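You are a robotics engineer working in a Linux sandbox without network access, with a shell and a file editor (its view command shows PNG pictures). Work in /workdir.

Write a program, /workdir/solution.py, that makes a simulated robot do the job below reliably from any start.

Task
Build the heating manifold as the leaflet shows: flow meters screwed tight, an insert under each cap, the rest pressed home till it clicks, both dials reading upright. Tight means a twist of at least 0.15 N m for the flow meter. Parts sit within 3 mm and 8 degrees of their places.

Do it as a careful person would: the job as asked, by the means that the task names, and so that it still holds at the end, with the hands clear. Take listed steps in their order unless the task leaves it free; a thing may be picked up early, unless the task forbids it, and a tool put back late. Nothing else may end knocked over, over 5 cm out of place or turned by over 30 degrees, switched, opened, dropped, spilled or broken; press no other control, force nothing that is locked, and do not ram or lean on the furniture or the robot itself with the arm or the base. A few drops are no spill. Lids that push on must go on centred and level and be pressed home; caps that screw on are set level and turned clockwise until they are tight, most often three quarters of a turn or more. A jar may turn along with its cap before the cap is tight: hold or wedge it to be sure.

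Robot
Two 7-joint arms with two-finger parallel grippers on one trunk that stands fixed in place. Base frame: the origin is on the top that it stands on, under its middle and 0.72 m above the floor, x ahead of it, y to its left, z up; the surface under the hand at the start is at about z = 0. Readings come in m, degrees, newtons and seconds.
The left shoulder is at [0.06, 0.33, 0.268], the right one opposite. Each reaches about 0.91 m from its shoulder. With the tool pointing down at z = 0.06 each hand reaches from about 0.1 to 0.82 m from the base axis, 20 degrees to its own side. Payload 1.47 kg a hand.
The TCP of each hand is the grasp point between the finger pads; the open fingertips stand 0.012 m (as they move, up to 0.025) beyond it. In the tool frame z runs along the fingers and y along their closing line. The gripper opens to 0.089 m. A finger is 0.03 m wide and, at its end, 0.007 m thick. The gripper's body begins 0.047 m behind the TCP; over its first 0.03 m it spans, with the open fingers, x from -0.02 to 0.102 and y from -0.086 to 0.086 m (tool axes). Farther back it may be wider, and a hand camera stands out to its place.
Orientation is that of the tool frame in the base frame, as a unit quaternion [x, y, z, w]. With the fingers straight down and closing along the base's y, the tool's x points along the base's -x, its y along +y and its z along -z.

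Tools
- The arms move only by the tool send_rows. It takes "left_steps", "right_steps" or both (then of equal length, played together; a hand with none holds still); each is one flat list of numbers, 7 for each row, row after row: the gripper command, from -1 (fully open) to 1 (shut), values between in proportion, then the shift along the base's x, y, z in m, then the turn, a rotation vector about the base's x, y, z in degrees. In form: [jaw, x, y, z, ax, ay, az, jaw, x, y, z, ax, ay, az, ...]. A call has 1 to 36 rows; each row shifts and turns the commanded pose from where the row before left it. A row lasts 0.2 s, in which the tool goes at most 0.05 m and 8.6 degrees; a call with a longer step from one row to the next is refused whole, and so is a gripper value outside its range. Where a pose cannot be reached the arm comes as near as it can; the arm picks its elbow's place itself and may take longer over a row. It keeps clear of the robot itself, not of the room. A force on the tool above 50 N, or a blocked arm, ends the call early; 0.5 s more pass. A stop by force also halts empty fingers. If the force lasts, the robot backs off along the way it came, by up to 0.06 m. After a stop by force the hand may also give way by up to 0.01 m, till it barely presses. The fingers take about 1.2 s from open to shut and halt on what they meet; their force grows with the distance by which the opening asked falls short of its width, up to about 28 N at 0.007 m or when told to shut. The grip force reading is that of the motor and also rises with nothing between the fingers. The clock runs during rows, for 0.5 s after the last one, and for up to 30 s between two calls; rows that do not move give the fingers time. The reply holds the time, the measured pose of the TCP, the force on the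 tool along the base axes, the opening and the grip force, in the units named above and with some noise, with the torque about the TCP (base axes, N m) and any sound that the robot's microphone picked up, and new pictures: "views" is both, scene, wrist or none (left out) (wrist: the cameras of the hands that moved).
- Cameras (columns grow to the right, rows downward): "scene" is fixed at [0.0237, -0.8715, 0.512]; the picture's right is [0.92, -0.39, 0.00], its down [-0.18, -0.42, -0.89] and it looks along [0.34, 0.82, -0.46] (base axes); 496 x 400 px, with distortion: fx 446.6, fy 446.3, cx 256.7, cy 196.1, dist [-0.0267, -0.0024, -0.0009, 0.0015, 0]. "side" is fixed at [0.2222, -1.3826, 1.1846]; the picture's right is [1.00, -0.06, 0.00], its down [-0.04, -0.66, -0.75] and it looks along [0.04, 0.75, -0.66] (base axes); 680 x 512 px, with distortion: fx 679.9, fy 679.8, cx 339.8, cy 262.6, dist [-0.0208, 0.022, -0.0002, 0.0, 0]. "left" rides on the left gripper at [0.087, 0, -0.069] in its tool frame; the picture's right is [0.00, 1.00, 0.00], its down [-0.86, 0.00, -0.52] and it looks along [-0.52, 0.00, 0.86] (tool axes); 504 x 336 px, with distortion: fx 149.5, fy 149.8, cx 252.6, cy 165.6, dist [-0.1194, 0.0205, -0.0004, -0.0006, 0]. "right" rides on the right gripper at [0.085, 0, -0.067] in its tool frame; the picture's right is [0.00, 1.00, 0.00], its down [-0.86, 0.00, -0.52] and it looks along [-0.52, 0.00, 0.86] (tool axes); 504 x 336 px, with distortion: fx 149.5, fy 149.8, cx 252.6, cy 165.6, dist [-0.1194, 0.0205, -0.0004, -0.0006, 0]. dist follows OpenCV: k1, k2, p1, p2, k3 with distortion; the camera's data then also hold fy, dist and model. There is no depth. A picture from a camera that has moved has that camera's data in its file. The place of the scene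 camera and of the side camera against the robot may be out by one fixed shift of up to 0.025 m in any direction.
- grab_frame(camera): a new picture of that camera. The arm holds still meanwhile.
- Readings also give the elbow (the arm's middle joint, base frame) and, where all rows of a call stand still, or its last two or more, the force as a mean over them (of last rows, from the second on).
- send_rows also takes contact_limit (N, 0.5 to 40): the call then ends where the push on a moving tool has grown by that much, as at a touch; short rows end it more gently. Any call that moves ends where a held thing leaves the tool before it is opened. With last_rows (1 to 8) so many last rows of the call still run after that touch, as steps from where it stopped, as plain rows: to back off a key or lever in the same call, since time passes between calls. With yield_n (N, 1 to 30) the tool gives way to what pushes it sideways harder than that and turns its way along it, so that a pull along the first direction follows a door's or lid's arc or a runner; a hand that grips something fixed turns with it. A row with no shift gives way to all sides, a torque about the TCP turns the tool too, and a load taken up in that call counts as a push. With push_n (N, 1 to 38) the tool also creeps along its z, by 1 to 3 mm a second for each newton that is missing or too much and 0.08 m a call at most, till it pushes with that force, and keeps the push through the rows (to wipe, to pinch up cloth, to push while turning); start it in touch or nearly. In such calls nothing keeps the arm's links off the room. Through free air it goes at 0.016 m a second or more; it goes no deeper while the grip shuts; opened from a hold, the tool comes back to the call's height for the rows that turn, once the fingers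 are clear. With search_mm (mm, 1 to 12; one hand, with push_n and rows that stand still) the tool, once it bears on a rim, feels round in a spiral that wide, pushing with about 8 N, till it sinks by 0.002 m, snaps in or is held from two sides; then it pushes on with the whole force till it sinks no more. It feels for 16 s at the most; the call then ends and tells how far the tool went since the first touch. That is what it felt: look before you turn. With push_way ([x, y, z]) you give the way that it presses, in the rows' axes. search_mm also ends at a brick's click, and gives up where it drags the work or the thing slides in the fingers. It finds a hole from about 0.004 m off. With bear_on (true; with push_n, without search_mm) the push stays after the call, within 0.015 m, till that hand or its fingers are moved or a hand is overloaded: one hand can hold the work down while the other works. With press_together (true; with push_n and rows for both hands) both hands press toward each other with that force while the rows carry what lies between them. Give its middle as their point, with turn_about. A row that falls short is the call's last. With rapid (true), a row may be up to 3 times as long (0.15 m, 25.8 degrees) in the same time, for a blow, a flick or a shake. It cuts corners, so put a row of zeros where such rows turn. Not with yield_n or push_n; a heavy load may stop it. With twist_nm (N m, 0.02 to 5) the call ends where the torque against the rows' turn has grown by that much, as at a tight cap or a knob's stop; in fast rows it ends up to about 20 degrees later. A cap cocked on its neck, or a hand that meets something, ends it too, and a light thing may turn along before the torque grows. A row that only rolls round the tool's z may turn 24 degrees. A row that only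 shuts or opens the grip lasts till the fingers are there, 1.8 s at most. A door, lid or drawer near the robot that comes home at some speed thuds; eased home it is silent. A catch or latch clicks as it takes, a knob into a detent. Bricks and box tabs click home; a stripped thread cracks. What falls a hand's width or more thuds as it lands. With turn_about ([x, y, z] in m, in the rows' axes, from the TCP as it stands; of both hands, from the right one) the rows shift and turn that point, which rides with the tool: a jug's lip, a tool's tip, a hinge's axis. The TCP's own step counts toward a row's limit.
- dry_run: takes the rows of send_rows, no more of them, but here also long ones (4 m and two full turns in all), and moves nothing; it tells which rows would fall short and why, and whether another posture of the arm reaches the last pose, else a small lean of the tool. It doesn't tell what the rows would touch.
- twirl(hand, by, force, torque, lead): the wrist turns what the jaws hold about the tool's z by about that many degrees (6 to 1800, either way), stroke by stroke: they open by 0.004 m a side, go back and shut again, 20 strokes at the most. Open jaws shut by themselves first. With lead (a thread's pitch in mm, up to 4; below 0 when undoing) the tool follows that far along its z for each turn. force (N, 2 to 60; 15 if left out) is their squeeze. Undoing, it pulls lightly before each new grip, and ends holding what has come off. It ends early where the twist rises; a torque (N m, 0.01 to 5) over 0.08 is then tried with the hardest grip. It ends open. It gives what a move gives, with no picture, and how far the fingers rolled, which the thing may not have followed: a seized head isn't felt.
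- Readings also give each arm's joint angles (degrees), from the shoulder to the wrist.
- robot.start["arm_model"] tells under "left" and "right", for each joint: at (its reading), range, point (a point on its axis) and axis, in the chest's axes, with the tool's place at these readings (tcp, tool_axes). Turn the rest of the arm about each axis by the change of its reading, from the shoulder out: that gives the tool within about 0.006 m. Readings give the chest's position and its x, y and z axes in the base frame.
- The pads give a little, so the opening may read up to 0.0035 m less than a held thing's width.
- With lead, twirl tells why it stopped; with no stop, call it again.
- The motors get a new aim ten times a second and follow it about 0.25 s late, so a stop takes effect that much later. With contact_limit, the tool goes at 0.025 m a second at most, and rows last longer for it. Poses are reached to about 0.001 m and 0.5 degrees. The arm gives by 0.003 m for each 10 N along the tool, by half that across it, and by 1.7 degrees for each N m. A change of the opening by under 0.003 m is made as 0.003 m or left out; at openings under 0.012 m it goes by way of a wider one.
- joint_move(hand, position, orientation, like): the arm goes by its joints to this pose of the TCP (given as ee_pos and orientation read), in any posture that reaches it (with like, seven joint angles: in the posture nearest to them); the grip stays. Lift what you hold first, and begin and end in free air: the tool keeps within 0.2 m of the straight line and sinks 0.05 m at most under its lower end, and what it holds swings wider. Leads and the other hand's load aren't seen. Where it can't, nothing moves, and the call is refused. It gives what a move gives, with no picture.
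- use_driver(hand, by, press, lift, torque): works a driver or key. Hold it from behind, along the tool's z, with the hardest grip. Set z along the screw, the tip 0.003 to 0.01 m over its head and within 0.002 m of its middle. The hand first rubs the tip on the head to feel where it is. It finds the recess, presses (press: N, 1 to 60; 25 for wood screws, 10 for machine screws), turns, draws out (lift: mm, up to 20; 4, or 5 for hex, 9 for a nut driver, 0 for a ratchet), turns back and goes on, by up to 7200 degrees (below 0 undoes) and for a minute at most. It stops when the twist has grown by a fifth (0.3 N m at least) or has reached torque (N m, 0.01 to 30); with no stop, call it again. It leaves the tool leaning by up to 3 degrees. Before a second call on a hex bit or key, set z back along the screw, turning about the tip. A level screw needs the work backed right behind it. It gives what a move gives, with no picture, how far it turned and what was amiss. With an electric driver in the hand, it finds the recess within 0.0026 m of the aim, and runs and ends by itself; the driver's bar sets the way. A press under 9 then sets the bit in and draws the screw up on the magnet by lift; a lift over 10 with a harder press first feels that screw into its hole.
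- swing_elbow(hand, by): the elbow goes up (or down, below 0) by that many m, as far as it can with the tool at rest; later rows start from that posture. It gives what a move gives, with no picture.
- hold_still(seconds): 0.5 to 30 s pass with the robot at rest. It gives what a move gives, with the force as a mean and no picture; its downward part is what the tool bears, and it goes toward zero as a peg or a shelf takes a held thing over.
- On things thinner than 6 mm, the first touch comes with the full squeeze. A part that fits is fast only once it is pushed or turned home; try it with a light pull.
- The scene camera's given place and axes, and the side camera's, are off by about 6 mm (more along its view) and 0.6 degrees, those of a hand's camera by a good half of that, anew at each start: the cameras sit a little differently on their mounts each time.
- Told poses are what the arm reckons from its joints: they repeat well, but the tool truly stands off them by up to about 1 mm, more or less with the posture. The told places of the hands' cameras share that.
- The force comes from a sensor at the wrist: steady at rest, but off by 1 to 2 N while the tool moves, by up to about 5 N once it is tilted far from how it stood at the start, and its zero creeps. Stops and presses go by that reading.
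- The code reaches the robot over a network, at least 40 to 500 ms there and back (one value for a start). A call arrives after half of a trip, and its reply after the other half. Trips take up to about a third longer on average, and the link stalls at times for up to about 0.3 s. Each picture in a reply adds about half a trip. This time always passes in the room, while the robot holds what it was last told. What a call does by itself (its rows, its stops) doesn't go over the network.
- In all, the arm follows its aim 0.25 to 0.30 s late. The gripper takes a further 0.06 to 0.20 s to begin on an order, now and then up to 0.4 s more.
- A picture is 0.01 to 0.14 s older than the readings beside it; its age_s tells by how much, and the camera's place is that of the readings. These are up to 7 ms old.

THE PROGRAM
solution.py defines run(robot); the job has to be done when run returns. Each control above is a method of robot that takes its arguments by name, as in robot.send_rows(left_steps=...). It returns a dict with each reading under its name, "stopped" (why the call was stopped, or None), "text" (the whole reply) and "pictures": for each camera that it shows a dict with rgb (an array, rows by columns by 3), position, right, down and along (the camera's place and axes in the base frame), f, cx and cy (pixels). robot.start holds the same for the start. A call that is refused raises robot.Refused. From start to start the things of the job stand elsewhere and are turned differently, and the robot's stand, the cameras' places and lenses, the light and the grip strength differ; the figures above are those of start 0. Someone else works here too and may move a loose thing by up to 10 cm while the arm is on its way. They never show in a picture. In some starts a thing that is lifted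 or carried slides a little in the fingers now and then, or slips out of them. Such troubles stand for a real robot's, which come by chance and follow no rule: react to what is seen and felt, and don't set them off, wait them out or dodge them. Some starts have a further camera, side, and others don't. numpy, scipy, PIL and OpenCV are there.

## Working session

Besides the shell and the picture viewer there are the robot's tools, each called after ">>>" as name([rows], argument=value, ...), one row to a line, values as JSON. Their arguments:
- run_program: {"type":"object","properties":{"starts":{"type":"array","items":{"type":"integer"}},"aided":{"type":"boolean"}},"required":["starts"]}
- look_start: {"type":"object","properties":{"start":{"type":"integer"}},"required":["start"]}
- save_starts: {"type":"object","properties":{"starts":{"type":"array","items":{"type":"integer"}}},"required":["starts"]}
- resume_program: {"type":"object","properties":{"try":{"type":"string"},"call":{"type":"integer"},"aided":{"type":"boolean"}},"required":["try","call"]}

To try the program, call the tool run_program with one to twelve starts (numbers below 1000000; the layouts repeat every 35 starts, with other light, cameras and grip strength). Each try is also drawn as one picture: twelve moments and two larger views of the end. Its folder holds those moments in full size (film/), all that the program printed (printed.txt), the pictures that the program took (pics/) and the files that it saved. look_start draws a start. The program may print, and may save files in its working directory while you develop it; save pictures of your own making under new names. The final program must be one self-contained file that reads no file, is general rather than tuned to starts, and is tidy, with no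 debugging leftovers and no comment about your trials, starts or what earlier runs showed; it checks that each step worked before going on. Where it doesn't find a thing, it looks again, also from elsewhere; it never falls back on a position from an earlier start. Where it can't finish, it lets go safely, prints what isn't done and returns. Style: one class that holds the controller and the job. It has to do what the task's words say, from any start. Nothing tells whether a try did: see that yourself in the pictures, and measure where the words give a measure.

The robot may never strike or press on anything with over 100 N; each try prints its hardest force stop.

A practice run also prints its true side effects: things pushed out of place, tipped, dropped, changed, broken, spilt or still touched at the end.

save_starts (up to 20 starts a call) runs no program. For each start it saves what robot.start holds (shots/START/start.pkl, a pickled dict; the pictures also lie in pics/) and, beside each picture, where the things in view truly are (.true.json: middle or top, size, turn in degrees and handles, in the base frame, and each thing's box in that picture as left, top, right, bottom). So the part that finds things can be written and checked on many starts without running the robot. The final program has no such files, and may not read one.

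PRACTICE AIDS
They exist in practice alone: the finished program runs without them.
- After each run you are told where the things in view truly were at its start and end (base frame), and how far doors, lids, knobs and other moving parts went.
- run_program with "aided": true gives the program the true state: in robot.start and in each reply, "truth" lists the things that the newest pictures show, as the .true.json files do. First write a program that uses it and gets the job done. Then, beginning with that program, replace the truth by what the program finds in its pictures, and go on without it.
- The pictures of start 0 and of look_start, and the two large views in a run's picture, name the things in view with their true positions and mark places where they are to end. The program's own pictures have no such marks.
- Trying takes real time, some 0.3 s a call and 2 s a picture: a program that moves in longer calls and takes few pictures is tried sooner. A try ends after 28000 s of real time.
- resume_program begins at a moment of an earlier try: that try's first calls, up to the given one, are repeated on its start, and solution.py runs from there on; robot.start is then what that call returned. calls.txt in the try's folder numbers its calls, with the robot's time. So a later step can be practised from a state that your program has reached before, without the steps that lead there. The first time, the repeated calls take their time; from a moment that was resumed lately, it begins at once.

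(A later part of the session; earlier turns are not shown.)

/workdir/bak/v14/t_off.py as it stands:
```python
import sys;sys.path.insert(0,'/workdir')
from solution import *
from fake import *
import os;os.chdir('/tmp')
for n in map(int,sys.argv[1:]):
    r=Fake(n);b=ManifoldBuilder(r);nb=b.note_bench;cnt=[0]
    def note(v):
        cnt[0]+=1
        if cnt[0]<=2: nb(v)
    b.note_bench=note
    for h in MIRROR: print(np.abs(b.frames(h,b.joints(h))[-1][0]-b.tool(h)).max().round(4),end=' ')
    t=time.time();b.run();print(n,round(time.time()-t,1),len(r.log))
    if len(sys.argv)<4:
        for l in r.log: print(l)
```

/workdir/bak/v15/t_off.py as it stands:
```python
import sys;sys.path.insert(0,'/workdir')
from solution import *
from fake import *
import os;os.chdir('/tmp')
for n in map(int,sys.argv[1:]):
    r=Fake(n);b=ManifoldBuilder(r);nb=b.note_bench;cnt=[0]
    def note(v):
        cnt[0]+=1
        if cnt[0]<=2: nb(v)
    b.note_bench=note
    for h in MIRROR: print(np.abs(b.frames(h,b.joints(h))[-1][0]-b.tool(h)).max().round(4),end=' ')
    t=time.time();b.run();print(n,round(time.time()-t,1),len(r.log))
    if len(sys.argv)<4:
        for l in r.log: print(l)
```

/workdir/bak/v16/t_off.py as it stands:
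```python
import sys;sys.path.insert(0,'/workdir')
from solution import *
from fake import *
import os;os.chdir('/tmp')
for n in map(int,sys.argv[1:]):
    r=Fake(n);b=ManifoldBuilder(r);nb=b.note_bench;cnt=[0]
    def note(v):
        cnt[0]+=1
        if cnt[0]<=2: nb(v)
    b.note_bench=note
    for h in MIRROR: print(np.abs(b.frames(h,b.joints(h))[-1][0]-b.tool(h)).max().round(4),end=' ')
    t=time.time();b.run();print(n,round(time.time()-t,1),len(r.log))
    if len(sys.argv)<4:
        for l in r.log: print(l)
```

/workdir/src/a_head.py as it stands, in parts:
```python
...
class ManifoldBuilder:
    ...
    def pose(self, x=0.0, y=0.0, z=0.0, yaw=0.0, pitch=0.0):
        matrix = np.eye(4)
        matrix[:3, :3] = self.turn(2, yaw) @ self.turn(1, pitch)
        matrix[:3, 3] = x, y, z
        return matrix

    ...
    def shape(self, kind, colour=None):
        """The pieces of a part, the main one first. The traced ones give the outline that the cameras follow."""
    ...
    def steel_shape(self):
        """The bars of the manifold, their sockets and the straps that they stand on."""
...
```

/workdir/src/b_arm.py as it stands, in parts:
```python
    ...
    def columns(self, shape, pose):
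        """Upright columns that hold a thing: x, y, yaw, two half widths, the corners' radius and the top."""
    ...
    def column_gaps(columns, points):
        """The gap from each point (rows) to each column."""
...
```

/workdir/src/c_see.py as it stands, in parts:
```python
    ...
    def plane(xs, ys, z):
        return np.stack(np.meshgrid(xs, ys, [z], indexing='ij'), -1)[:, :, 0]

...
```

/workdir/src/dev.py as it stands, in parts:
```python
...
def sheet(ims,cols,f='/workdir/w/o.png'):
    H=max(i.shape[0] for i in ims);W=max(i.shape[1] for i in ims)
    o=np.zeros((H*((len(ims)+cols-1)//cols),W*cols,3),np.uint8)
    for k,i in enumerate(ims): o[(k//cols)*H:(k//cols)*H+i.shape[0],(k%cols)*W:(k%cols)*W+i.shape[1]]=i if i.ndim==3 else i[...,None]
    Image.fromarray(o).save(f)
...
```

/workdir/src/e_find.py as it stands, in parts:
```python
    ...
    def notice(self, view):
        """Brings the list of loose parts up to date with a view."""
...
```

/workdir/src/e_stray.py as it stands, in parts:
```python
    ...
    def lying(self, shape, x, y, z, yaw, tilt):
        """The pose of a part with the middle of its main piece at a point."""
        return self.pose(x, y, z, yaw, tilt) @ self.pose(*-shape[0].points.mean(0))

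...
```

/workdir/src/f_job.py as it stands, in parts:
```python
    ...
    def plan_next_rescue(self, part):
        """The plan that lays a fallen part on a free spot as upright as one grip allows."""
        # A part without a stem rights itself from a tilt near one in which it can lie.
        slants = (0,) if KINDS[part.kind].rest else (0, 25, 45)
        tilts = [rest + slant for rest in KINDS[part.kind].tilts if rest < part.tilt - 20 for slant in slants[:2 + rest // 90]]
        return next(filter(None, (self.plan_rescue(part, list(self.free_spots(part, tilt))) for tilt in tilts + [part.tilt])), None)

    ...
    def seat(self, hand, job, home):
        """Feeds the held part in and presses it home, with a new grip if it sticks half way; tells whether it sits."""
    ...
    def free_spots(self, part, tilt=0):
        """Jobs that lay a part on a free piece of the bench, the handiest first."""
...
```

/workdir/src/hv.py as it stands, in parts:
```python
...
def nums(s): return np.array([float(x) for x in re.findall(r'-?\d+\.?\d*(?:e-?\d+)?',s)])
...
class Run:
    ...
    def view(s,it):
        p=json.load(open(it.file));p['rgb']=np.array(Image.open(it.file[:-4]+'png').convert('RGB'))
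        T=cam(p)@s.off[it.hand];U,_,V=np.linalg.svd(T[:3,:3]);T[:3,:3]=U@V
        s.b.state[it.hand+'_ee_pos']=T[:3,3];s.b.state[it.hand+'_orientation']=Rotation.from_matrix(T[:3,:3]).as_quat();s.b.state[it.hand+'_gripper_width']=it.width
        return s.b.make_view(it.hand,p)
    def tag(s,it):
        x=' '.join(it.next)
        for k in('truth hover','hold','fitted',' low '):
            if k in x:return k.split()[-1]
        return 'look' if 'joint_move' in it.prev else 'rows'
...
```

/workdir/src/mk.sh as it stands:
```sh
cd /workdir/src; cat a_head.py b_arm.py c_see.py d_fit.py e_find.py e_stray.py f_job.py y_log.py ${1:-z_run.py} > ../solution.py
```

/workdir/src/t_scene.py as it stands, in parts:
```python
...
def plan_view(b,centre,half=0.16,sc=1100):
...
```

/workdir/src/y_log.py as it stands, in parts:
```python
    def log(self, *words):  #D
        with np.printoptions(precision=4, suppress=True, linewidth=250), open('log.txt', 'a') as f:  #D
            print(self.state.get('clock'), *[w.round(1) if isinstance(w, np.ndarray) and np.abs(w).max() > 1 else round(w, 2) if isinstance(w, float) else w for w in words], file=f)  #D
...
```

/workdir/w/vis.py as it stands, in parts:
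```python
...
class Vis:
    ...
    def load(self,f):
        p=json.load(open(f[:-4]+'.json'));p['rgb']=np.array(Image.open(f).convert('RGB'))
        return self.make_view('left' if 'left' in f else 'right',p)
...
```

```bash
cd /workdir/src; cat hv.py t_res.py t_syn.py t_sv.py dev.py; cat fake.py
```

```text
"""Rebuilds the views of a run from its pictures and log."""
from dev import *
import re,os
def nums(s): return np.array([float(x) for x in re.findall(r'-?\d+\.?\d*(?:e-?\d+)?',s)])
def cam(p):
    T=np.eye(4);T[:3,:3]=np.array([p['right'],p['down'],p['along']]).T;T[:3,3]=p['position'];return T
class Run:
    def __init__(s,name):
        s.name=name;s.dir='/workdir/runs/'+name;s.n=int(name.split('start')[1])
        s.b=ManifoldBuilder(Fake(s.n%35))
        s.lines=[re.sub(r'np\.float64|array','',l) for l in open(s.dir+'/log.txt')]
        for l in s.lines:
            if ' calibrated ' in l:
                v=nums(l);s.b.manifold=s.b.pose(v[3],v[4],0,v[5]);s.b.mount={'right':v[6:12],'left':v[12:18]}
        pics=sorted((f for f in glob.glob(s.dir+'/pics/*.json') if not os.path.basename(f).startswith('000') and 'true' not in f),key=lambda f:int(os.path.basename(f).split('_')[0]))
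        s.off={h:np.linalg.inv(cam(s.b.robot.start['pictures'][h]))@s.b.tool(h) for h in MIRROR}
        s.items=[];w={};job=None;part=None
        for i,l in enumerate(s.lines):
            t=l.split()
            if len(t)>2 and t[2] in('l','r') and ' w ' in l: w[t[2]]=float(re.search(r' w (\S+)',l).group(1))
            if t[1]=='JOB': job=' '.join(t[2:-1]),t[-1]
            if t[1]=='plan': part=nums(l[l.index('['):l.index(']')])
            if t[1]=='view':
                nxt=[]
                for m in s.lines[i+1:]:
                    if m.split()[0]!=t[0] or m.split()[1]=='view':break
                    nxt.append(m)
                prev=[m for m in s.lines[max(0,i-3):i] if '    ' in m[:14]]
                s.items.append(Record(k=len(s.items),file=pics[len(s.items)],hand=t[2],clock=float(t[0]),width=w[t[2][0]],job=job,part=part,next=nxt,prev=prev[-1] if prev else ''))
        pr=open(s.dir+'/printed.txt').read() if os.path.exists(s.dir+'/printed.txt') else ''
    def view(s,it):
        p=json.load(open(it.file));p['rgb']=np.array(Image.open(it.file[:-4]+'png').convert('RGB'))
        T=cam(p)@s.off[it.hand];U,_,V=np.linalg.svd(T[:3,:3]);T[:3,:3]=U@V
        s.b.state[it.hand+'_ee_pos']=T[:3,3];s.b.state[it.hand+'_orientation']=Rotation.from_matrix(T[:3,:3]).as_quat();s.b.state[it.hand+'_gripper_width']=it.width
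        return s.b.make_view(it.hand,p)
    def tag(s,it):
        x=' '.join(it.next)
        for k in('truth hover','hold','fitted',' low '):
            if k in x:return k.split()[-1]
        return 'look' if 'joint_move' in it.prev else 'rows'
def true_near(r,kind,p):
    ts=[t for t in TRUTH[r.n%35] if kind.split()[-1] in t['name'] and (kind!='valve insert' or 'insert' in t['name'])]
    t=min(ts,key=lambda t:np.linalg.norm(np.array(t['centre'][:2])-p[:2]))
    return r.b.pose(*t['centre'][:2],KINDS[kind].rest,t['yaw']+90)
from t_scene import *
S=pickle.load(open('/workdir/w/strays.pkl','rb'))
def setup(s):
    r,b=scene(s['n']%35);b.leaflet,b.left_edge=s['leaflet'],s['left_edge']
    for job in b.jobs: job.seat=b.manifold@job.seat
    same=[k for k,j in enumerate(b.jobs) if (j.kind,j.colour)==(s['kind'],s['colour'])];k=same[s['i']%len(same)]
    for j in b.jobs[:k+1]:
        p=b.loose(j)[0];p.fitted=True;p.pose=j.seat
    b.forget(p);b.active='left'
    part=Record(kind=s['kind'],colour=s['colour'],shape=b.shape(s['kind'],s['colour']),pose=s['pose'],tilt=s['tilt'],fitted=False,astray=True,failures=[])
    b.parts.append(part);return b,part,b.jobs[k]
if __name__=='__main__':
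  idx=[int(a) for a in sys.argv[1:]]
  for s in S:
    if idx and s['i'] not in idx: continue
    b,part,job=setup(s);t0=time.time();out=[]
    for step in range(5):
        if part.tilt==0 and (p:=b.plan_pick(job,[part])): out.append(f'OK({p.cost:.0f})');break
        plan=b.plan_next_rescue(part)
        if plan is None: out.append('NONE');break
        o=min(b.place_options(plan.hand,plan.job,part,plan.hold,plan.grip),key=lambda o:o.cost+0.05*np.linalg.norm(o.joints-plan.joints))
        y,l,of,dp=plan.style;out.append(f'{plan.hand[0]}{y}/{l}/{of*1000:.0f}/{dp*1000:.0f}>{plan.job.tilt:.0f}({plan.cost:.0f})')
        P=o.pose@plan.hold;tilt=min(KINDS[part.kind].tilts,key=lambda t:abs(t-plan.job.tilt+1))
        part.tilt=tilt;part.pose=b.lying(part.shape,*b.apply(P,part.shape[0].points.mean(0))[:2],b.lying_height(part.shape,tilt),b.yaw(P),tilt)
    print(s['i'],s['kind'][:5],round(s['tilt']),((s['pose']-b.manifold)[:2,3]*1000).round().astype(int),' '.join(out),f'{time.time()-t0:.0f}s',flush=True)
"""t_syn.py seed count zone: random fallen parts, planned and travelled offline"""
from t_scene import *
seed,count,zone=int(sys.argv[1]),int(sys.argv[2]),sys.argv[3];only=[int(a) for a in sys.argv[4:]]
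def make(i):
    rng=np.random.default_rng([seed,i]);n=int(rng.integers(35));r,b=scene(n)
    if b.leaflet is None: b.leaflet=b.pose(0.49,b.manifold[1,3])
    for job in b.jobs: job.seat=b.manifold@job.seat
    k=int(rng.integers(18))
    for j in b.jobs[:k+1]:
        p=b.loose(j)[0];src=p.pose[:2,3].copy();p.fitted=True;p.pose=j.seat
    b.forget(p);b.active='left';kind=j.kind;sh=b.shape(kind,j.colour)
    for h in MIRROR: r.joint_move(h,b.frames(h,PARKED)[-1][0][:3,3],Rotation.from_matrix(b.frames(h,PARKED)[-1][0][:3,:3]).as_quat(),PARKED)
    b.state.update(r.st)
    tilt=rng.choice(KINDS[kind].tilts[1:] if rng.random()<0.85 else [0]);cols=np.r_[b.room('left').columns,BASES]
    while True:
        xy={'c':b.manifold[:2,3]+(rng.uniform(-.04,.04),rng.uniform(-.17,.24)),'p':src+rng.normal(0,0.07,2),'b':np.array((0.06,rng.choice((-.33,.33))))+rng.uniform(-.13,.13,2)}[zone]
        P=b.lying(sh,*xy,b.lying_height(sh,tilt),rng.uniform(0,360),tilt);pts=b.apply(P,np.concatenate([q.points for q in sh]))
        low=np.r_[cols[np.abs(cols[:,6]-0.0645)>0.025],cols[cols[:,5]>0.013]] if pts[:,2].max()<0.029 and 0 else cols
        if b.column_gaps(low,pts).min()>0 and b.leaflet_gaps(pts).min()>-0.003 and xy[1]<b.left_edge and xy[0]>0: break
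    part=Record(kind=kind,colour=j.colour,shape=sh,pose=P,tilt=tilt,fitted=False,astray=True,failures=[]);b.parts.append(part)
    return n,k,b,part,j,xy
if __name__=='__main__':
  bad=0;ims=[]
  for i in only or range(count):
    n,k,b,part,job,xy=make(i);t0=time.time();out=[];tilt0=part.tilt;ok=False;im=plan_view(b,xy,0.12,1000)
    for step in range(6):
        if part.tilt==0 and (p:=b.plan_pick(job,[part])): out.append(f'OK({p.cost:.0f})');ok=True;break
        plan=b.plan_next_rescue(part)
        if plan is None: out.append('NONE');break
        y,l,of,dp=plan.style;out.append(f'{plan.hand[0]}{y}/{l}/{of*1000:.0f}/{dp*1000:.0f}>{plan.job.tilt:.0f}({plan.cost:.0f})')
        b.take_over(plan.hand);b.state[plan.hand+'_gripper_width']=b.robot.st[plan.hand+'_gripper_width']=plan.width
        if not b.travel(plan.hand,plan.joints,plan.hover): out.append('NOWAY');part.failures.append((plan.hand,plan.pose));continue
        o=min(b.place_options(plan.hand,plan.job,part,plan.hold,plan.grip),key=lambda o:o.cost+0.05*np.linalg.norm(o.joints-plan.joints))
        P=o.pose@plan.hold;tilt=min(KINDS[part.kind].tilts,key=lambda t:abs(t-plan.job.tilt+1))
        part.tilt=tilt;part.pose=b.lying(part.shape,*b.apply(P,part.shape[0].points.mean(0))[:2],b.lying_height(part.shape,tilt),b.yaw(P),tilt)
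    bad+=not ok
    if not ok or only or 'NOWAY' in out:
        print(i,n,k,part.kind[:5],tilt0,xy.round(3),((xy-b.manifold[:2,3])*1000).round().astype(int),' '.join(out),f'{time.time()-t0:.0f}s',flush=True)
        cv2.putText(im,f'{i} {part.kind[:5]} {tilt0}',(3,16),0,.5,(255,255,0),1);ims.append(im)
  print(zone,'bad',bad,'of',count)
  if ims: sheet(ims[:24],6,f'/workdir/w/syn_{zone}.png')
"""t_sv.py RUN:clock ... : the views before a 'stray' line, refitted"""
from hv import *
SC=float(os.environ.get('SC',2.4));R={};ims=[]
def case(arg):
    name,clock=arg.split(':');name=name.replace('_','_start')
    r=R.setdefault(name,None) or Run(name);R[name]=r;b=r.b;b.log=lambda *a:None
    k=next(i for i,l in enumerate(r.lines) if l.split()[1]=='stray' and float(l.split()[0])>=float(clock));l=r.lines[k];t=float(l.split()[0])
    kind=l[l.index('stray')+6:l.index('[')].strip();spot=nums(l[l.index('['):l.index(']')])
    its=[it for it in r.items if it.clock<=t][-3:];colour=its[-1].job[1];colour=None if colour=='None' else colour
    views=[r.view(it) for it in its];b.parts=[];b.active='left';b.blocks=[]
    for job in b.jobs:
        if (job.kind,job.colour)==(kind,colour): break
        b.parts.append(Record(kind=job.kind,shape=b.shape(job.kind,job.colour),pose=b.manifold@job.seat,fitted=True))
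    for v in views: b.note_evidence(v,b.shape(kind,colour))
    return b,views,kind,colour,spot
if __name__=='__main__':
  for arg in sys.argv[1:]:
    b,views,kind,colour,spot=case(arg);sh=b.shape(kind,colour)
    spot=next(b.stray_spots(views,spot,0.04,np.arange(0.01,0.11,0.008)),None)
    if spot is None: print(arg,'no patch');continue
    p=b.fit_stray(views,kind,colour,spot)
    print(arg,kind,spot.round(3),p and round(p.tilt),[(round(f[5]),round(float(f[0]))) for f in b.info[2]],'odd',np.round(b.info[1]).astype(int)[[5,0]],round(b.info[3],2))
    for v in views[1:]:
        ims.append(draw(b,v,[([Record(**{**vars(q),'traced':True}) for q in p.shape],p.pose)] if p else [],spot,half=36,sc=SC));cv2.putText(ims[-1],arg,(2,12),0,.45,(255,255,0),1)
        u=b.project(v,spot).astype(int);e=np.dstack([v.evidence[h] for h in (5,HUES[sh[0].colour],HUES[sh[0].colour])])/(3,1,1)
        ims.append(cv2.warpAffine((127+127*e).astype(np.uint8),np.float32([[SC,0,-(u[0]-36)*SC],[0,SC,-(u[1]-36)*SC]]),ims[-1].shape[:2]))
  sheet(ims,8 if SC<3 else 4)
import sys;sys.path.insert(0,'/workdir')
import pickle,glob,json,time
from solution import *
from fake import *
from PIL import Image
from scipy.optimize import least_squares
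np.set_printoptions(precision=4,suppress=True,linewidth=170)
def sheet(ims,cols,f='/workdir/w/o.png'):
    H=max(i.shape[0] for i in ims);W=max(i.shape[1] for i in ims)
    o=np.zeros((H*((len(ims)+cols-1)//cols),W*cols,3),np.uint8)
    for k,i in enumerate(ims): o[(k//cols)*H:(k//cols)*H+i.shape[0],(k%cols)*W:(k%cols)*W+i.shape[1]]=i if i.ndim==3 else i[...,None]
    Image.fromarray(o).save(f)
def survey(n):
    d=pickle.load(open(glob.glob(f'/workdir/runs/012_start{n}/**/survey.pkl',recursive=True)[0],'rb'))
    for t,v in d['views']: v.rgb=v.rgb.astype(np.float32)
    b=ManifoldBuilder(Fake(n%35));b.manifold=d['manifold']
    for t,v in d['views']: v.free=b.finger_mask(v)
    return b,d
SURVEYS=[10,27,23,26,28,16,33,3]

TRUTH=pickle.load(open('/workdir/w/truth.pkl','rb'))
def draw(b,view,items,centre=None,half=40,sc=5,cover=None):
    if centre is None: u0,v0,w,h=0,0,504,250
    else:
        c=b.project(view,np.array(centre));u0,v0,w,h=int(c[0])-half,int(c[1])-half,2*half,2*half
    g=min(2.2,130/np.median(view.rgb[:200,:,1]))
    im=cv2.warpAffine(np.clip(view.rgb*g,0,255).astype(np.uint8),np.float32([[sc,0,-u0*sc],[0,sc,-v0*sc]]),(int(w*sc),int(h*sc)),flags=cv2.INTER_CUBIC)
    for shape,pose in items:
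        for _,_,uv,_ in b.outline(view,shape,pose,cover):
            for u in uv: cv2.circle(im,(int(round((u[0]-u0)*sc)),int(round((u[1]-v0)*sc))),1 if sc>3 else 0,(0,255,255),-1)
    return im
"""Kinematic stand-in for the robot, to test the planner offline."""
import pickle, numpy as np, time
from scipy.spatial.transform import Rotation
class Refused(Exception): pass
class Fake:
    Refused=Refused
    def __init__(s,n):
        s.start=pickle.load(open(f'/workdir/shots/{n}/start.pkl','rb'));s.st=dict(s.start);s.log=[];s.st['stopped']=None
    def joint_move(s,hand,position,orientation,like):
        s.log.append((hand[0],np.round(like).astype(int).tolist()))
        s.st.update({hand+'_ee_pos':position,hand+'_orientation':orientation,hand+'_joint angles':like});return dict(s.st)
    def send_rows(s,**k): return dict(s.st)
    def grab_frame(s,camera): return {'pictures':{camera:s.start['pictures'][camera]}}
```

```bash
cd /workdir/runs; grep -n -B14 -A3 "NO RESCUE" 021_start1/log.txt | cut -c1-220 | head -60; ls 021_start1
```

```text
311-679.0     hold_still r [0.3092 0.1146 0.1083] [ 55  20   4 111   5  54  -2]  F [-0.5, 0.1, 0.1] w 0.0276 
312-680.5     send_rows r [0.3092 0.1146 0.1082] [ 55  20   4 111   5  54  -2]  F [-0.4, 0.0, 0.2] w 0.0 
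313-680.5 LOST valve insert
314-680.5 view right
315-680.5 TRUTH [('valve insert', [0.417, 0.354, 0.024], 0), ('valve insert', [0.387, 0.307, 0.024], 0), ('valve insert', [0.357, 0.261, 0.024], 0), ('valve insert', [0.327, 0.124, 0.011], 78)]
316-681.9     joint_move r [0.2986 0.0975 0.2006] [ 57   5   4 115  -1  59   1] 4.0 F [0.0, 0.3, 0.3] w 0.0 
317-681.9 view right
318-681.9 patch [0.3266 0.1275 0.02  ] 0.41
319-683.3     joint_move r [0.3162 0.1101 0.1246] [ 56  15   4 116  -2  50   1] 4.0 F [-0.4, -0.2, 0.2] w 0.0 
320-683.3 view right
321-686.2     joint_move r [0.3093 0.1374 0.1247] [ 61  18   1 112   0  51  92] 1.0 F [-0.4, 0.1, 0.4] w 0.0 
322-686.2 view right
323-686.2 stray valve insert [0.3312 0.1283 0.0117] [25.8 78. ] 648 [0.3319 0.1282 0.0122] [25.4 79.1] 655 0.66
324-686.2 truth FOUND valve insert err [-1.   1.7 -0.5] yaw -64.2 -87.0 tilt 78
325:686.2 NO RESCUE
326-694.8     joint_move r [0.3087 0.1374 0.1866] [ 61  14   1 107   0  60  92] 1.0 F [-0.2, -0.1, 0.1] w 0.0 
327-697.5     joint_move r [ 0.2463 -0.3304  0.6285] [  1 -20   0  59   0 140   0] 1.0 F [-0.5, -0.2, 0.2] w 0.0 
328-700.5     joint_move l [0.3311 0.2605 0.1601] [ 14 -34   1 159   0  55  44] 1.0 F [-0.8, -0.5, 0.4] w 0.0395 
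calls.txt
film
film.png
log.txt
pics
printed.txt
solution.py
```

```bash
cd /workdir/src; cat t_scene.py; head -c 900 ../runs/021_start1/calls.txt
cat > t_nr.py <<'E'
"""t_nr.py RUN:clock : the builder's state at a NO RESCUE, rebuilt from the pictures"""
from hv import *
from t_scene import plan_view
def state(arg):
    name,clock=arg.split(':');clock=float(clock);f=f'/workdir/w/nr_{name}_{clock:.0f}.pkl'
    r=Run(name.replace('_','_start'));b=r.b;b.log=lambda *a:None
    for job in b.jobs: job.seat=b.manifold@job.seat
    if os.path.exists(f): vars(b).update(pickle.load(open(f,'rb')))
    else:
        first=next(float(l.split()[0]) for l in r.lines if l.split()[1]=='JOB')
        for it in r.items:
            if it.clock>clock: break
            if it.clock<=first or any(k in ' '.join(it.next) for k in(' new ',' gone ')) or 'hover' in r.tag(it) or 'joint_move' in it.prev and not any(k in ' '.join(it.next) for k in('hold','stray','patch')) and it.width>0.01: b.notice(r.view(it))
        for p in b.parts: p.view=None
        pickle.dump({k:getattr(b,k) for k in('parts','blocks','wood','bench','leaflet','left_edge')},open(f,'wb'))
    jobs=[l for l in r.lines if l.split()[1]=='JOB' and float(l.split()[0])<=clock]
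    l=[l for l in r.lines if l.split()[1]=='stray' and float(l.split()[0])<=clock+0.9][-1];v=nums(l);job=b.jobs[len(jobs)-1]
    b.parts=[p for p in b.parts]+[Record(kind=j.kind,colour=j.colour,shape=b.shape(j.kind,j.colour),pose=j.seat,fitted=True,astray=False) for j in b.jobs[:len(jobs)-1]]
    sh=b.shape(job.kind,job.colour);n=v[7:12] if v[12]>1.15*v[6] else v[1:6]
    part=Record(kind=job.kind,colour=job.colour,shape=sh,pose=b.lying(sh,*n),tilt=n[4],fitted=False,astray=True,failures=[]);b.parts.append(part);b.active='left'
    return b,part,job
if __name__=='__main__':
    ims=[]
    for arg in sys.argv[1:]:
        b,part,job=state(arg);print(arg,part.kind,part.pose[:3,3],part.tilt,b.left_edge,b.leaflet[:2,3],np.round(b.blocks,3))
        print([j.seat[:3,3] for j in b.free_spots(part)]);p=b.plan_next_rescue(part);print(p and (p.hand,p.style,p.cost))
        ims.append(plan_view(b,part.pose[:2,3],0.2,1200))
    sheet(ims,3)
E
sh mk.sh; time python t_nr.py 021_1:686.2 021_4:662 021_18:1333
```

```text
from hv import *
man=pickle.load(open('/workdir/w/man.pkl','rb'))
BLUE=pickle.load(open('/workdir/src/blue.pkl','rb'))
def scene(n,run=None):
    r=Fake(n);b=ManifoldBuilder(r);b.log=lambda *a:None;b.debug=lambda *a:None
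    for h in MIRROR:b.note_bench(b.make_view(h,r.start['pictures'][h]))
    if run:
        R=Run(run);b.mount=R.b.mount
        for it in R.items[:12]: b.note_bench(R.view(it))
    yc=min((-.1925,-.0925,-.0425,.0075,.1075,.2075,.3075),key=lambda y:abs(y-man[n][1]));b.manifold=b.pose(0.3232,yc)
    def add(k,c,P): b.parts.append(Record(kind=k,colour=c,shape=b.shape(k,c),pose=P,fitted=False,astray=False,tilt=0,failures=[]))
    for t in TRUTH[n]:
        k=t['name'].replace('blue valve ','').replace('red ','');P=b.pose(*t['centre'][:2],KINDS[k].rest,t['yaw']+90)
        add(k,{'cap':'blue','valve insert':None,'air vent':None}.get(k,'red'),P)
        if k=='thermometer': add(k,'blue',P@b.pose(0,-0.072));c=b.apply(P,(0.031,-0.036,0));b.blocks.append((*c[:2],t['yaw']+90,0.055,0.06,0,0.024))
    add('handle','blue',b.pose(*BLUE[n][:2],0,BLUE[n][2]))
    c=np.mean([t['centre'][:2] for t in TRUTH[n] if t['name'] in('flow meter','valve insert')],0);b.blocks.append((*c,TRUTH[n][0]['yaw']+90,0.055,0.108,0,0.024))
    return r,b
def plan_view(b,centre,half=0.16,sc=1100):
    xs=np.arange(half,-half,-1/sc);P=b.plane(centre[0]+xs,centre[1]+xs,0).reshape(-1,3)
    im=np.full((len(P),3),(60,130,90),np.uint8)
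    def paint(cols,c):
        if len(cols): im[b.column_gaps(np.array(cols),P).min(1)<1e-9]=c
    im[b.leaflet_gaps(P+0.05*UP)<1e-9]=(200,200,200);im[b.leaflet_gaps(P)<0]=(255,255,255)
    paint(b.blocks,(190,150,90));paint(b.columns(b.steel_shape(),b.manifold),(130,130,140));paint(b.columns(b.brass_shape(),b.manifold),(220,190,40));paint(BASES,(0,0,0))
    for p in b.parts: paint(b.columns(p.shape,p.pose),{'red':(230,30,30),'blue':(40,60,230),None:(240,220,140)}[p.colour])
    return im.reshape(len(xs),len(xs),3).copy()
if __name__=='__main__':
    ims=[]
    for n in map(int,sys.argv[1:]):
        run=f'014_start{n}' if os.path.exists(f'/workdir/runs/014_start{n}') else None
        r,b=scene(n,run);h=[p for p in b.parts if p.kind=='handle' and p.colour=='red'][0]
        im=plan_view(b,h.pose[:2,3]);cv2.putText(im,f'{n}',(3,16),0,.6,(255,255,0),2);ims.append(im)
        print(n,h.pose[:2,3]-b.manifold[:2,3],b.leaflet[:2,3],b.yaw(b.leaflet))
    sheet(ims,3)
1 3.9 s joint_move
2 6.0 s joint_move
3 6.1 s grab_frame
4 9.5 s joint_move
5 9.7 s grab_frame
6 12.7 s joint_move
7 12.8 s grab_frame
8 17.2 s joint_move
9 17.3 s grab_frame
10 20.2 s joint_move
11 22.7 s joint_move
12 24.6 s joint_move
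13 24.7 s grab_frame
14 28.1 s joint_move
15 28.3 s grab_frame
16 33.0 s joint_move
17 33.1 s grab_frame
18 35.6 s joint_move
19 35.7 s grab_frame
20 43.4 s send_rows
21 44.9 s joint_move
22 45.0 s grab_frame
23 49.1 s send_rows
24 50.0 s send_rows
25 50.1 s grab_frame
26 51.6 s send_rows
27 53.3 s send_rows
28 54.8 s joint_move
29 57.7 s joint_move
30 57.9 s grab_frame
31 60.2 s send_rows
32 61.2 s send_rows
33 63.6 s send_rows
34 65.0 s send_rows
35 66.5 s send_rows
36 67.6 s send_rows
37 68.5 s send_rows
38 132.5 s twirl
39 155.7 s twirl
40 157.0 s send_rows
41 157.1 s grab_frame
42 158.9 s send_rows
43 160.6 s joint_move
44 162.2 s joint_move
45 162.021_1:686.2 valve insert [0.3106 0.1183 0.0068] 78.0 0.5800000000000014 [ 0.49 -0.14] [[ 0.413 -0.053 48.576  0.029  0.043  0.     0.024]
 [ 0.389  0.245 67.85   0.14   0.074  0.     0.024]
 [ 0.34  -0.509 59.036  0.062  0.059  0.     0.024]
 [ 0.212 -0.207 51.34   0.027  0.032  0.     0.024]
 [ 0.232 -0.093  9.689  0.048  0.081  0.     0.024]]
[array([0.2244, 0.3076, 0.    ]), array([0.2846, 0.3874, 0.    ]), array([0.224 , 0.2076, 0.    ])]
None
021_4:662 valve insert [0.313  0.5703 0.0068] 78.0 0.9750000000000019 [0.515 0.305] [[ 0.379  0.628 23.385  0.075  0.157  0.     0.024]
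 [ 0.249  0.268 86.1    0.129  0.056  0.     0.024]
 [ 0.214 -0.128 64.799  0.063  0.058  0.     0.024]]
[array([0.2241, 0.6271, 0.    ]), array([ 0.4027, -0.1133,  0.    ]), array([0.3238, 0.4669, 0.    ])]
None
021_18:1333 thermometer [ 0.1827 -0.1153  0.0342] 180.0 0.4800000000000013 [ 0.48  -0.205] [[ 0.405 -0.22  18.435  0.031  0.066  0.     0.024]
 [ 0.342  0.115 32.735  0.059  0.142  0.     0.024]
 [ 0.238 -0.129 90.     0.089  0.034  0.     0.024]
 [ 0.158 -0.606 28.072  0.059  0.064  0.     0.024]]
[array([ 0.3237, -0.5721,  0.    ]), array([ 0.2438, -0.4721,  0.    ]), array([ 0.4037, -0.6321,  0.    ])]
('right', (0, 60, -0.014, 0.004), np.float64(207.29435613695296))
real	1m4.367s
user	1m3.843s
sys	0m0.811s
```

View /workdir/w/o.png

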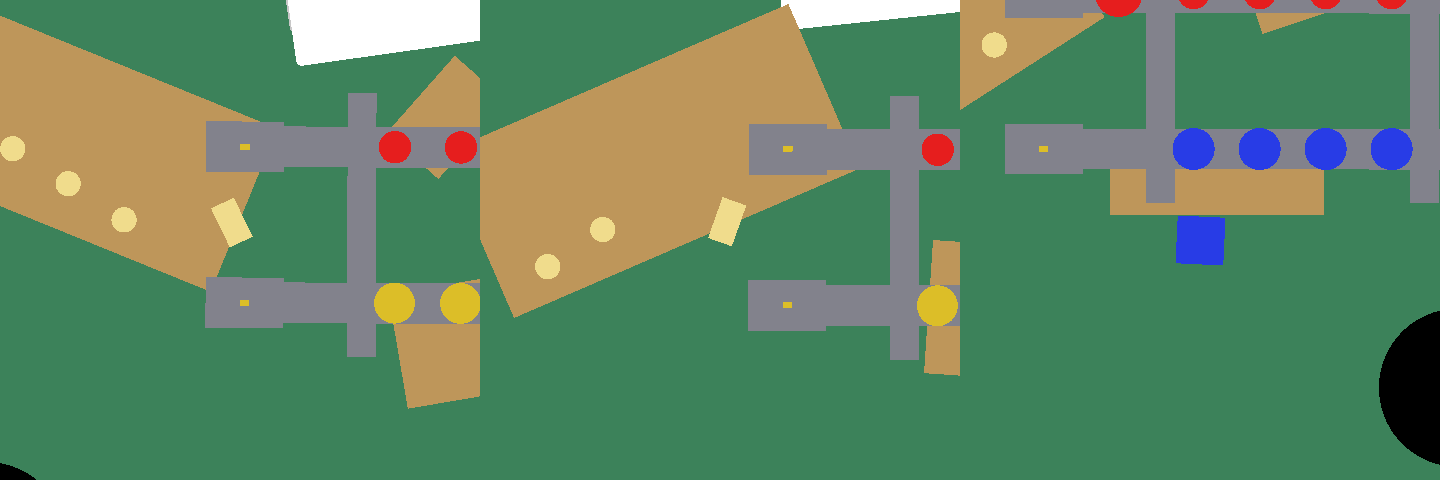

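```bash
cd /workdir/src; cat > t_wd.py <<'E'
from t_nr import *
ims=[]
for arg in sys.argv[1:]:
    b,part,job=state(arg);im=np.dstack([b.wood*200]*3).astype(np.uint8)
    P=b.plane(b.cells_x,b.cells_y,0).reshape(-1,3)
    m=(b.column_gaps(np.array(b.columns(b.steel_shape(),b.manifold)),P).min(1)<1e-9).reshape(b.wood.shape);im[m,2]=255
    m=(b.column_gaps(np.array(b.blocks),P).min(1)<1e-9).reshape(b.wood.shape);im[m,0]=np.maximum(im[m,0],90)
    ims.append(im[::-1,::-1].copy())
sheet(ims,1)
E
python t_wd.py 021_1:686.2 021_4:662 021_18:1333; python - <<'E'
import json,glob
for n in (0,1,4):
    ts=json.load(open(glob.glob(f'/workdir/shots/{n}/pics/*scene*.true.json')[0]))
    ts=ts if isinstance(ts,list) else ts.get('things',ts)
    print([t['name'] for t in ts])
E
```

```text
['valve insert', 'valve insert', 'valve insert', 'valve insert', 'flow meter', 'blue valve cap', 'flow meter', 'blue valve cap', 'flow meter', 'blue valve cap', 'flow meter', 'blue valve cap', 'air vent', 'red thermometer', 'red handle', 'air vent']
['valve insert', 'valve insert', 'valve insert', 'valve insert', 'flow meter', 'blue valve cap', 'flow meter', 'blue valve cap', 'flow meter', 'blue valve cap', 'flow meter', 'blue valve cap', 'air vent', 'red thermometer', 'red handle', 'air vent']
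['valve insert', 'valve insert', 'valve insert', 'valve insert', 'flow meter', 'blue valve cap', 'flow meter', 'blue valve cap', 'flow meter', 'blue valve cap', 'flow meter', 'blue valve cap', 'air vent', 'red thermometer', 'red handle', 'air vent']
```

View /workdir/w/o.png

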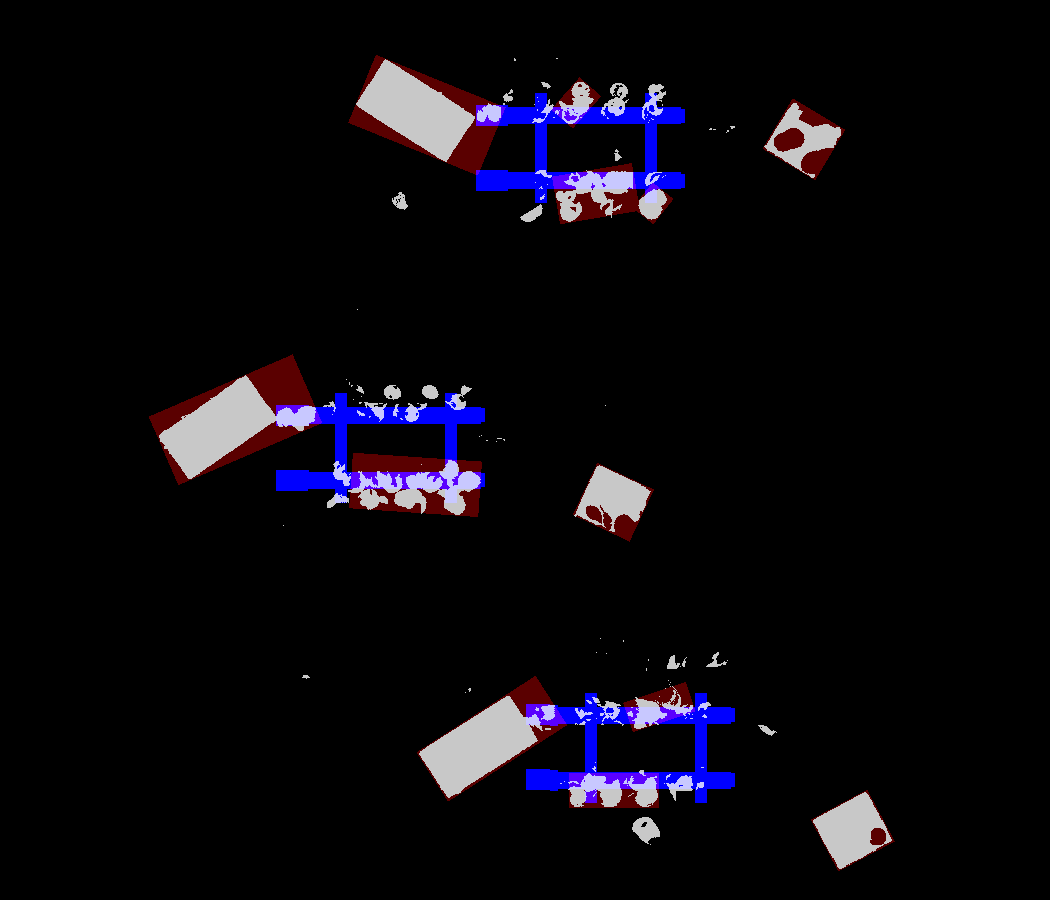

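```bash
cd /workdir/runs; cat ../src/t_off.py; for a in "016_start36 785" "018_start13 414" "021_start18 1978"; do set -- $a; grep -n "^$2\." $1/log.txt | head -1 | cut -d: -f1 | while read n; do sed -n "$((n-5)),$((n+3))p" $1/log.txt | cut -c1-200; done; echo; done
```

```text
from hv import *
b=ManifoldBuilder(Fake(0));offs=[]
YC={18:-.1925,26:-.1925}
for d in sorted(glob.glob('/workdir/runs/0[12][0-9]_start*')):
    if int(d.split('/')[-1][:3])<14 or not os.path.exists(d+'/log.txt'): continue
    n=int(d.split('start')[1])%35;L=open(d+'/log.txt').read().split('\n');ext=[];prev={}
    for l in L:
        t=l.split()
        m=re.match(r'\S+\s+(\S+) ([lr]) \[(.*?)\] \[(.*?)\] (\S*) ?F',l)
        if not m: continue
        q=nums(m.group(4));h=m.group(2)
        if h=='l' and n in YC: B=b.arm_balls('left',q)[0];ext.append(((B[:,1]+B[:,3]).max().round(3),t[0],q.astype(int).tolist()))
        if m.group(1)=='joint_move' and m.group(5):
            offs.append(float(m.group(5)))
            if offs[-1]>25: print(d[-12:],t[0],h,prev.get(h),'->',q.astype(int).tolist(),offs[-1],'STOP'*('stopped' in l))
        prev[h]=q.astype(int).tolist()
    if ext: print(d[-12:],'left extent',[(float(e[0]),e[1]) for e in sorted(ext)[-4:]])
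print(len(offs),np.percentile(offs,[50,75,90,97,99]))
770.2 truth fitted blue valve cap err [-0.2  0.8  0. ] yaw -74.6 -73.0 tilt 0
770.2 JOB cap blue
770.2 plan right cap [ 0.1805 -0.2093  0.    ] (0.035, 0, 0, -0.009) 210 [  -7.3  -22.5   42.   160.4 -156.1  -39.2   13.5]
776.0     joint_move l [0.246  0.3296 0.628 ] [  0 -20   0  60   0 140   0] 0.0 F [-0.4, -0.9, 0.1] w 0.0444 
778.0     send_rows r [ 0.246  -0.3305  0.6277] [  0 -20   0  60   0 140   0]  F [-0.4, 0.0, -0.1] w 0.0473 
785.5     joint_move r [ 0.2082 -0.3882  0.7985] [-67 -46  29  70 150 -65 161] 228.0 F [-1.0, 0.9, -0.4] w 0.0473 
785.5 REFUSED [-67.  -46.4  29.3  70.2 150.3 -64.8 161. ] [-38.8 -54.1  41.1 111.   -1.6 -59.   74.5]
788.1     joint_move r [ 0.2939 -0.4677  0.7279] [-73 -52  29  94 161 -42 108] 3.0 F [-0.5, 1.1, -0.9] w 0.0473 
793.8     joint_move r [ 0.4431 -0.1133  0.7572] [-52 -53  28 109 -76 -28 174] 78.0 F [-0.4, 0.1, -1.4] w 0.0473 


1972.0     joint_move r [ 0.2467 -0.3293  0.6281] [  0 -20   0  59   0 140   0] 1.0 F [-0.6, 0.6, -0.2] w 0.0 {'e, trunk or arm so far': '58 N', 'stops so far': 4}
1972.9     send_rows l [0.2456 0.33   0.6287] [ -1 -20   0  59   0 140   0]  F [-0.9, 0.1, 0.5] w 0.0741 {'e, trunk or arm so far': '58 N', 'stops so far': 4}
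1972.9 REFUSED [ -1.  -19.5   0.5  59.    0.3 140.5  -0.3] [  0.7 -14.4   0.2  92.1  64.5  65.6  59.8]
1972.9 REFUSED [ -1.  -19.5   0.5  59.    0.3 140.5  -0.3] [ -1.7 -12.9  -1.9  86.1  78.7  62.7  48.9]
1972.9 REFUSED [ -1.  -19.5   0.5  59.    0.3 140.5  -0.3] [  2.3 -25.    0.  115.  128.8  85.  120. ]
1978.6     joint_move l [0.5997 0.1967 0.849 ] [-46  33 117  50 122 -23 -30] 113.0 F [0.1, 0.2, 1.6] w 0.0741 {'stopped': 'stopped (left hand): the arm was blocked (forearm on something outside)', ' s
1981.5     joint_move l [ 0.2551 -0.1226  0.8254] [-20  -8  56  55  61  73 -15] 3.0 F [0.3, 0.1, 1.2] w 0.0741 {'e, trunk or arm so far': '58 N', 'stops so far': 5}
1983.9     joint_move l [0.2459 0.3307 0.6288] [  0 -20   0  59   0 140   0] 1.0 F [-0.7, -0.4, 0.6] w 0.0741 {'e, trunk or arm so far': '58 N', 'stops so far': 5}
1985.5     joint_move r [ 0.3478 -0.1491  0.5577] [ 31  -9   1  69   0 120   2] 1.0 F [0.0, 0.6, -0.5] w 0.0 {'e, trunk or arm so far': '58 N', 'stops so far': 5}
```

```bash
cd /workdir/src; cat > t_leg.py <<'E'
from hv import *
rows=[]
for d in sorted(glob.glob('/workdir/runs/0[12][0-9]_start*')):
    if int(d.split('/')[-1][:3])<14 or not os.path.exists(d+'/log.txt'): continue
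    prev={}
    for l in open(d+'/log.txt'):
        if ' REFUSED ' in l:
            v=nums(l[l.index('['):])
            if len(v)==14: rows.append((*np.abs(v[7:]-v[:7]),2))
        m=re.match(r'\S+\s+(\S+) ([lr]) \[(.*?)\] \[(.*?)\] (\S*) ?F',l)
        if not m: continue
        q=nums(m.group(4));h=m.group(2)
        if m.group(1)=='joint_move' and m.group(5) and h in prev:
            rows.append((*np.abs(q-prev[h]),float(m.group(5))>25))
            if float(m.group(5))>15: print(d[-11:],l[:6],prev[h].astype(int),q.astype(int),m.group(5))
        prev[h]=q
R=np.array(rows)
for name,v in (('q5',R[:,4]),('q6',R[:,5]),('q7',R[:,6]),('all',R[:,:7].max(1))):
    print(name,[(lo,[int(((v>=lo)&(v<hi)&(R[:,7]==k)).sum()) for k in (0,1,2)]) for lo,hi in ((0,30),(30,60),(60,90),(90,120),(120,160),(160,400))])
E
python t_leg.py
```

```text
014_start13 416.7  [  1 -77 -30 141 138   5  -7] [-22 -78 -28 146 128  34  20] 27.0
014_start25 437.4  [ 29 -77 -63 151 149  10  52] [ 20 -76 -59 154 141  31  72] 20.0
/014_start8 422.1  [ 24 -36 -58 154 150 -32 -54] [-14 -52 -16 152  87  68 -72] 29.0
016_start36 785.5  [  0 -20   0  60   0 140   0] [-67 -46  29  70 150 -65 161] 228.0
016_start36 793.8  [-73 -52  29  94 161 -42 108] [-52 -53  28 109 -76 -28 174] 78.0
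016_start37 818.1  [-56 -30  -2 167  -1  43   3] [-56 -30  -2 167  -1  43   3] 71.0
016_start57 442.4  [ 12 -43 -38 170 -33  51   4] [ 14 -43 -38 169 -32  52   3] 25.0
016_start57 1031.5 [  4 -48  -1 146   8  91  37] [  9 -43   0 143   9  87  41] 50.0
016_start67 775.6  [  0 -20   0  59   0 140   0] [ 22  -1  19 144   1  37  -4] 19.0
017_start52 431.4  [-22 -26   2 166   1  40 143] [-22 -26   2 166   1  40 143] 25.0
/018_start0 1863.7 [ 13 -28  -1 162   0  47 -77] [ 46 -36   1 156   0  59 -20] 18.0
018_start13 196.1  [-38  -2   0 131   0  51  23] [-52   1 -17 128   0  52  21] 17.0
018_start13 368.8  [-39  -5  -1 127   0  58 -40] [-53  -2 -18 124  -1  58 -41] 18.0
018_start13 413.9  [  1 -20   0  59   0 140   0] [131 -47  24  68  95 -92 -84] 175.0
018_start13 603.7  [-39  -2   1 132   0  51  -9] [-54   1 -16 128   0  51 -10] 16.0
018_start13 2332.6 [-40  -3  -1 126   0  58 -70] [-54   0 -18 122   0  58 -72] 18.0
018_start13 2387.8 [-38  -2   0 132   0  51  23] [-52   1 -16 128   0  51  21] 17.0
018_start13 2821.2 [  0  -6   0 114   0  72  46] [ 48   1  16 128   0  51  64] 16.0
018_start13 3262.5 [ -1  -6   2 114   0  72  45] [ 44   1  19 128   0  51  63] 19.0
019_start74 533.5  [-41   2  -3 139   0  39 -74] [-41   2  -3 139   0  39 -74] 18.0
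019_start74 590.0  [ -70   14    0  124    0   42 -130] [ -48   -7    0  134    0   52 -131] 27.0
019_start74 922.4  [ 63  12   2 124  -1  44   6] [ 44  -5  -5 139  -1  46   0] 16.0
021_start17 531.9  [-40  13  -5 106   1  61 135] [-40  -1  -2 107  -2  73  80] 92.0
021_start18 1978.6 [ -1 -20   0  59   0 140   0] [-46  33 117  50 122 -23 -30] 113.0
021_start18 2205.3 [  4 -25  -1 115 127  85 122] [  4 -31  -1 108  99  85  79] 35.0
/021_start4 799.6  [ 54   4  -6 117   1  59 -13] [ 21   0 -31 101   1  79 -25] 28.0
/021_start4 820.5  [-41  -2   1 131   0  51 -40] [-55   1 -16 127   0  52 -41] 16.0
/021_start4 905.4  [ 29  -4   6 126   0  58 124] [ 47   1  27 120  -1  59 134] 27.0
/021_start4 1689.9 [-37  -5   0 128   0  58  23] [-51  -2 -17 124   0  58  22] 17.0
/021_start4 1722.9 [ 55   4  -7 118   0  59 -12] [ 22   0 -31 102   0  78 -24] 28.0
/021_start4 1744.1 [-40  -2   1 131   0  51 -39] [-55   2 -16 127   1  52 -41] 16.0
/021_start4 1827.6 [ 26  -4   8 126   1  58 125] [ 45   1  29 120  -1  59 134] 29.0
/021_start8 1608.9 [-24 -16  -1 138   0  58   5] [-25 -25   0 155   0  50 -37] 18.0
q5 [(0, [7996, 10, 90]), (30, [198, 0, 49]), (60, [99, 1, 53]), (90, [9, 1, 10]), (120, [10, 2, 56]), (160, [5, 1, 3])]
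q6 [(0, [6056, 11, 92]), (30, [742, 0, 51]), (60, [1307, 0, 79]), (90, [209, 1, 31]), (120, [3, 0, 8]), (160, [0, 3, 0])]
q7 [(0, [5331, 9, 128]), (30, [1211, 3, 49]), (60, [818, 2, 41]), (90, [597, 0, 11]), (120, [192, 0, 15]), (160, [168, 1, 17])]
all [(0, [2126, 6, 22]), (30, [2724, 4, 45]), (60, [1828, 0, 64]), (90, [1261, 1, 46]), (120, [204, 0, 64]), (160, [174, 4, 20])]
```

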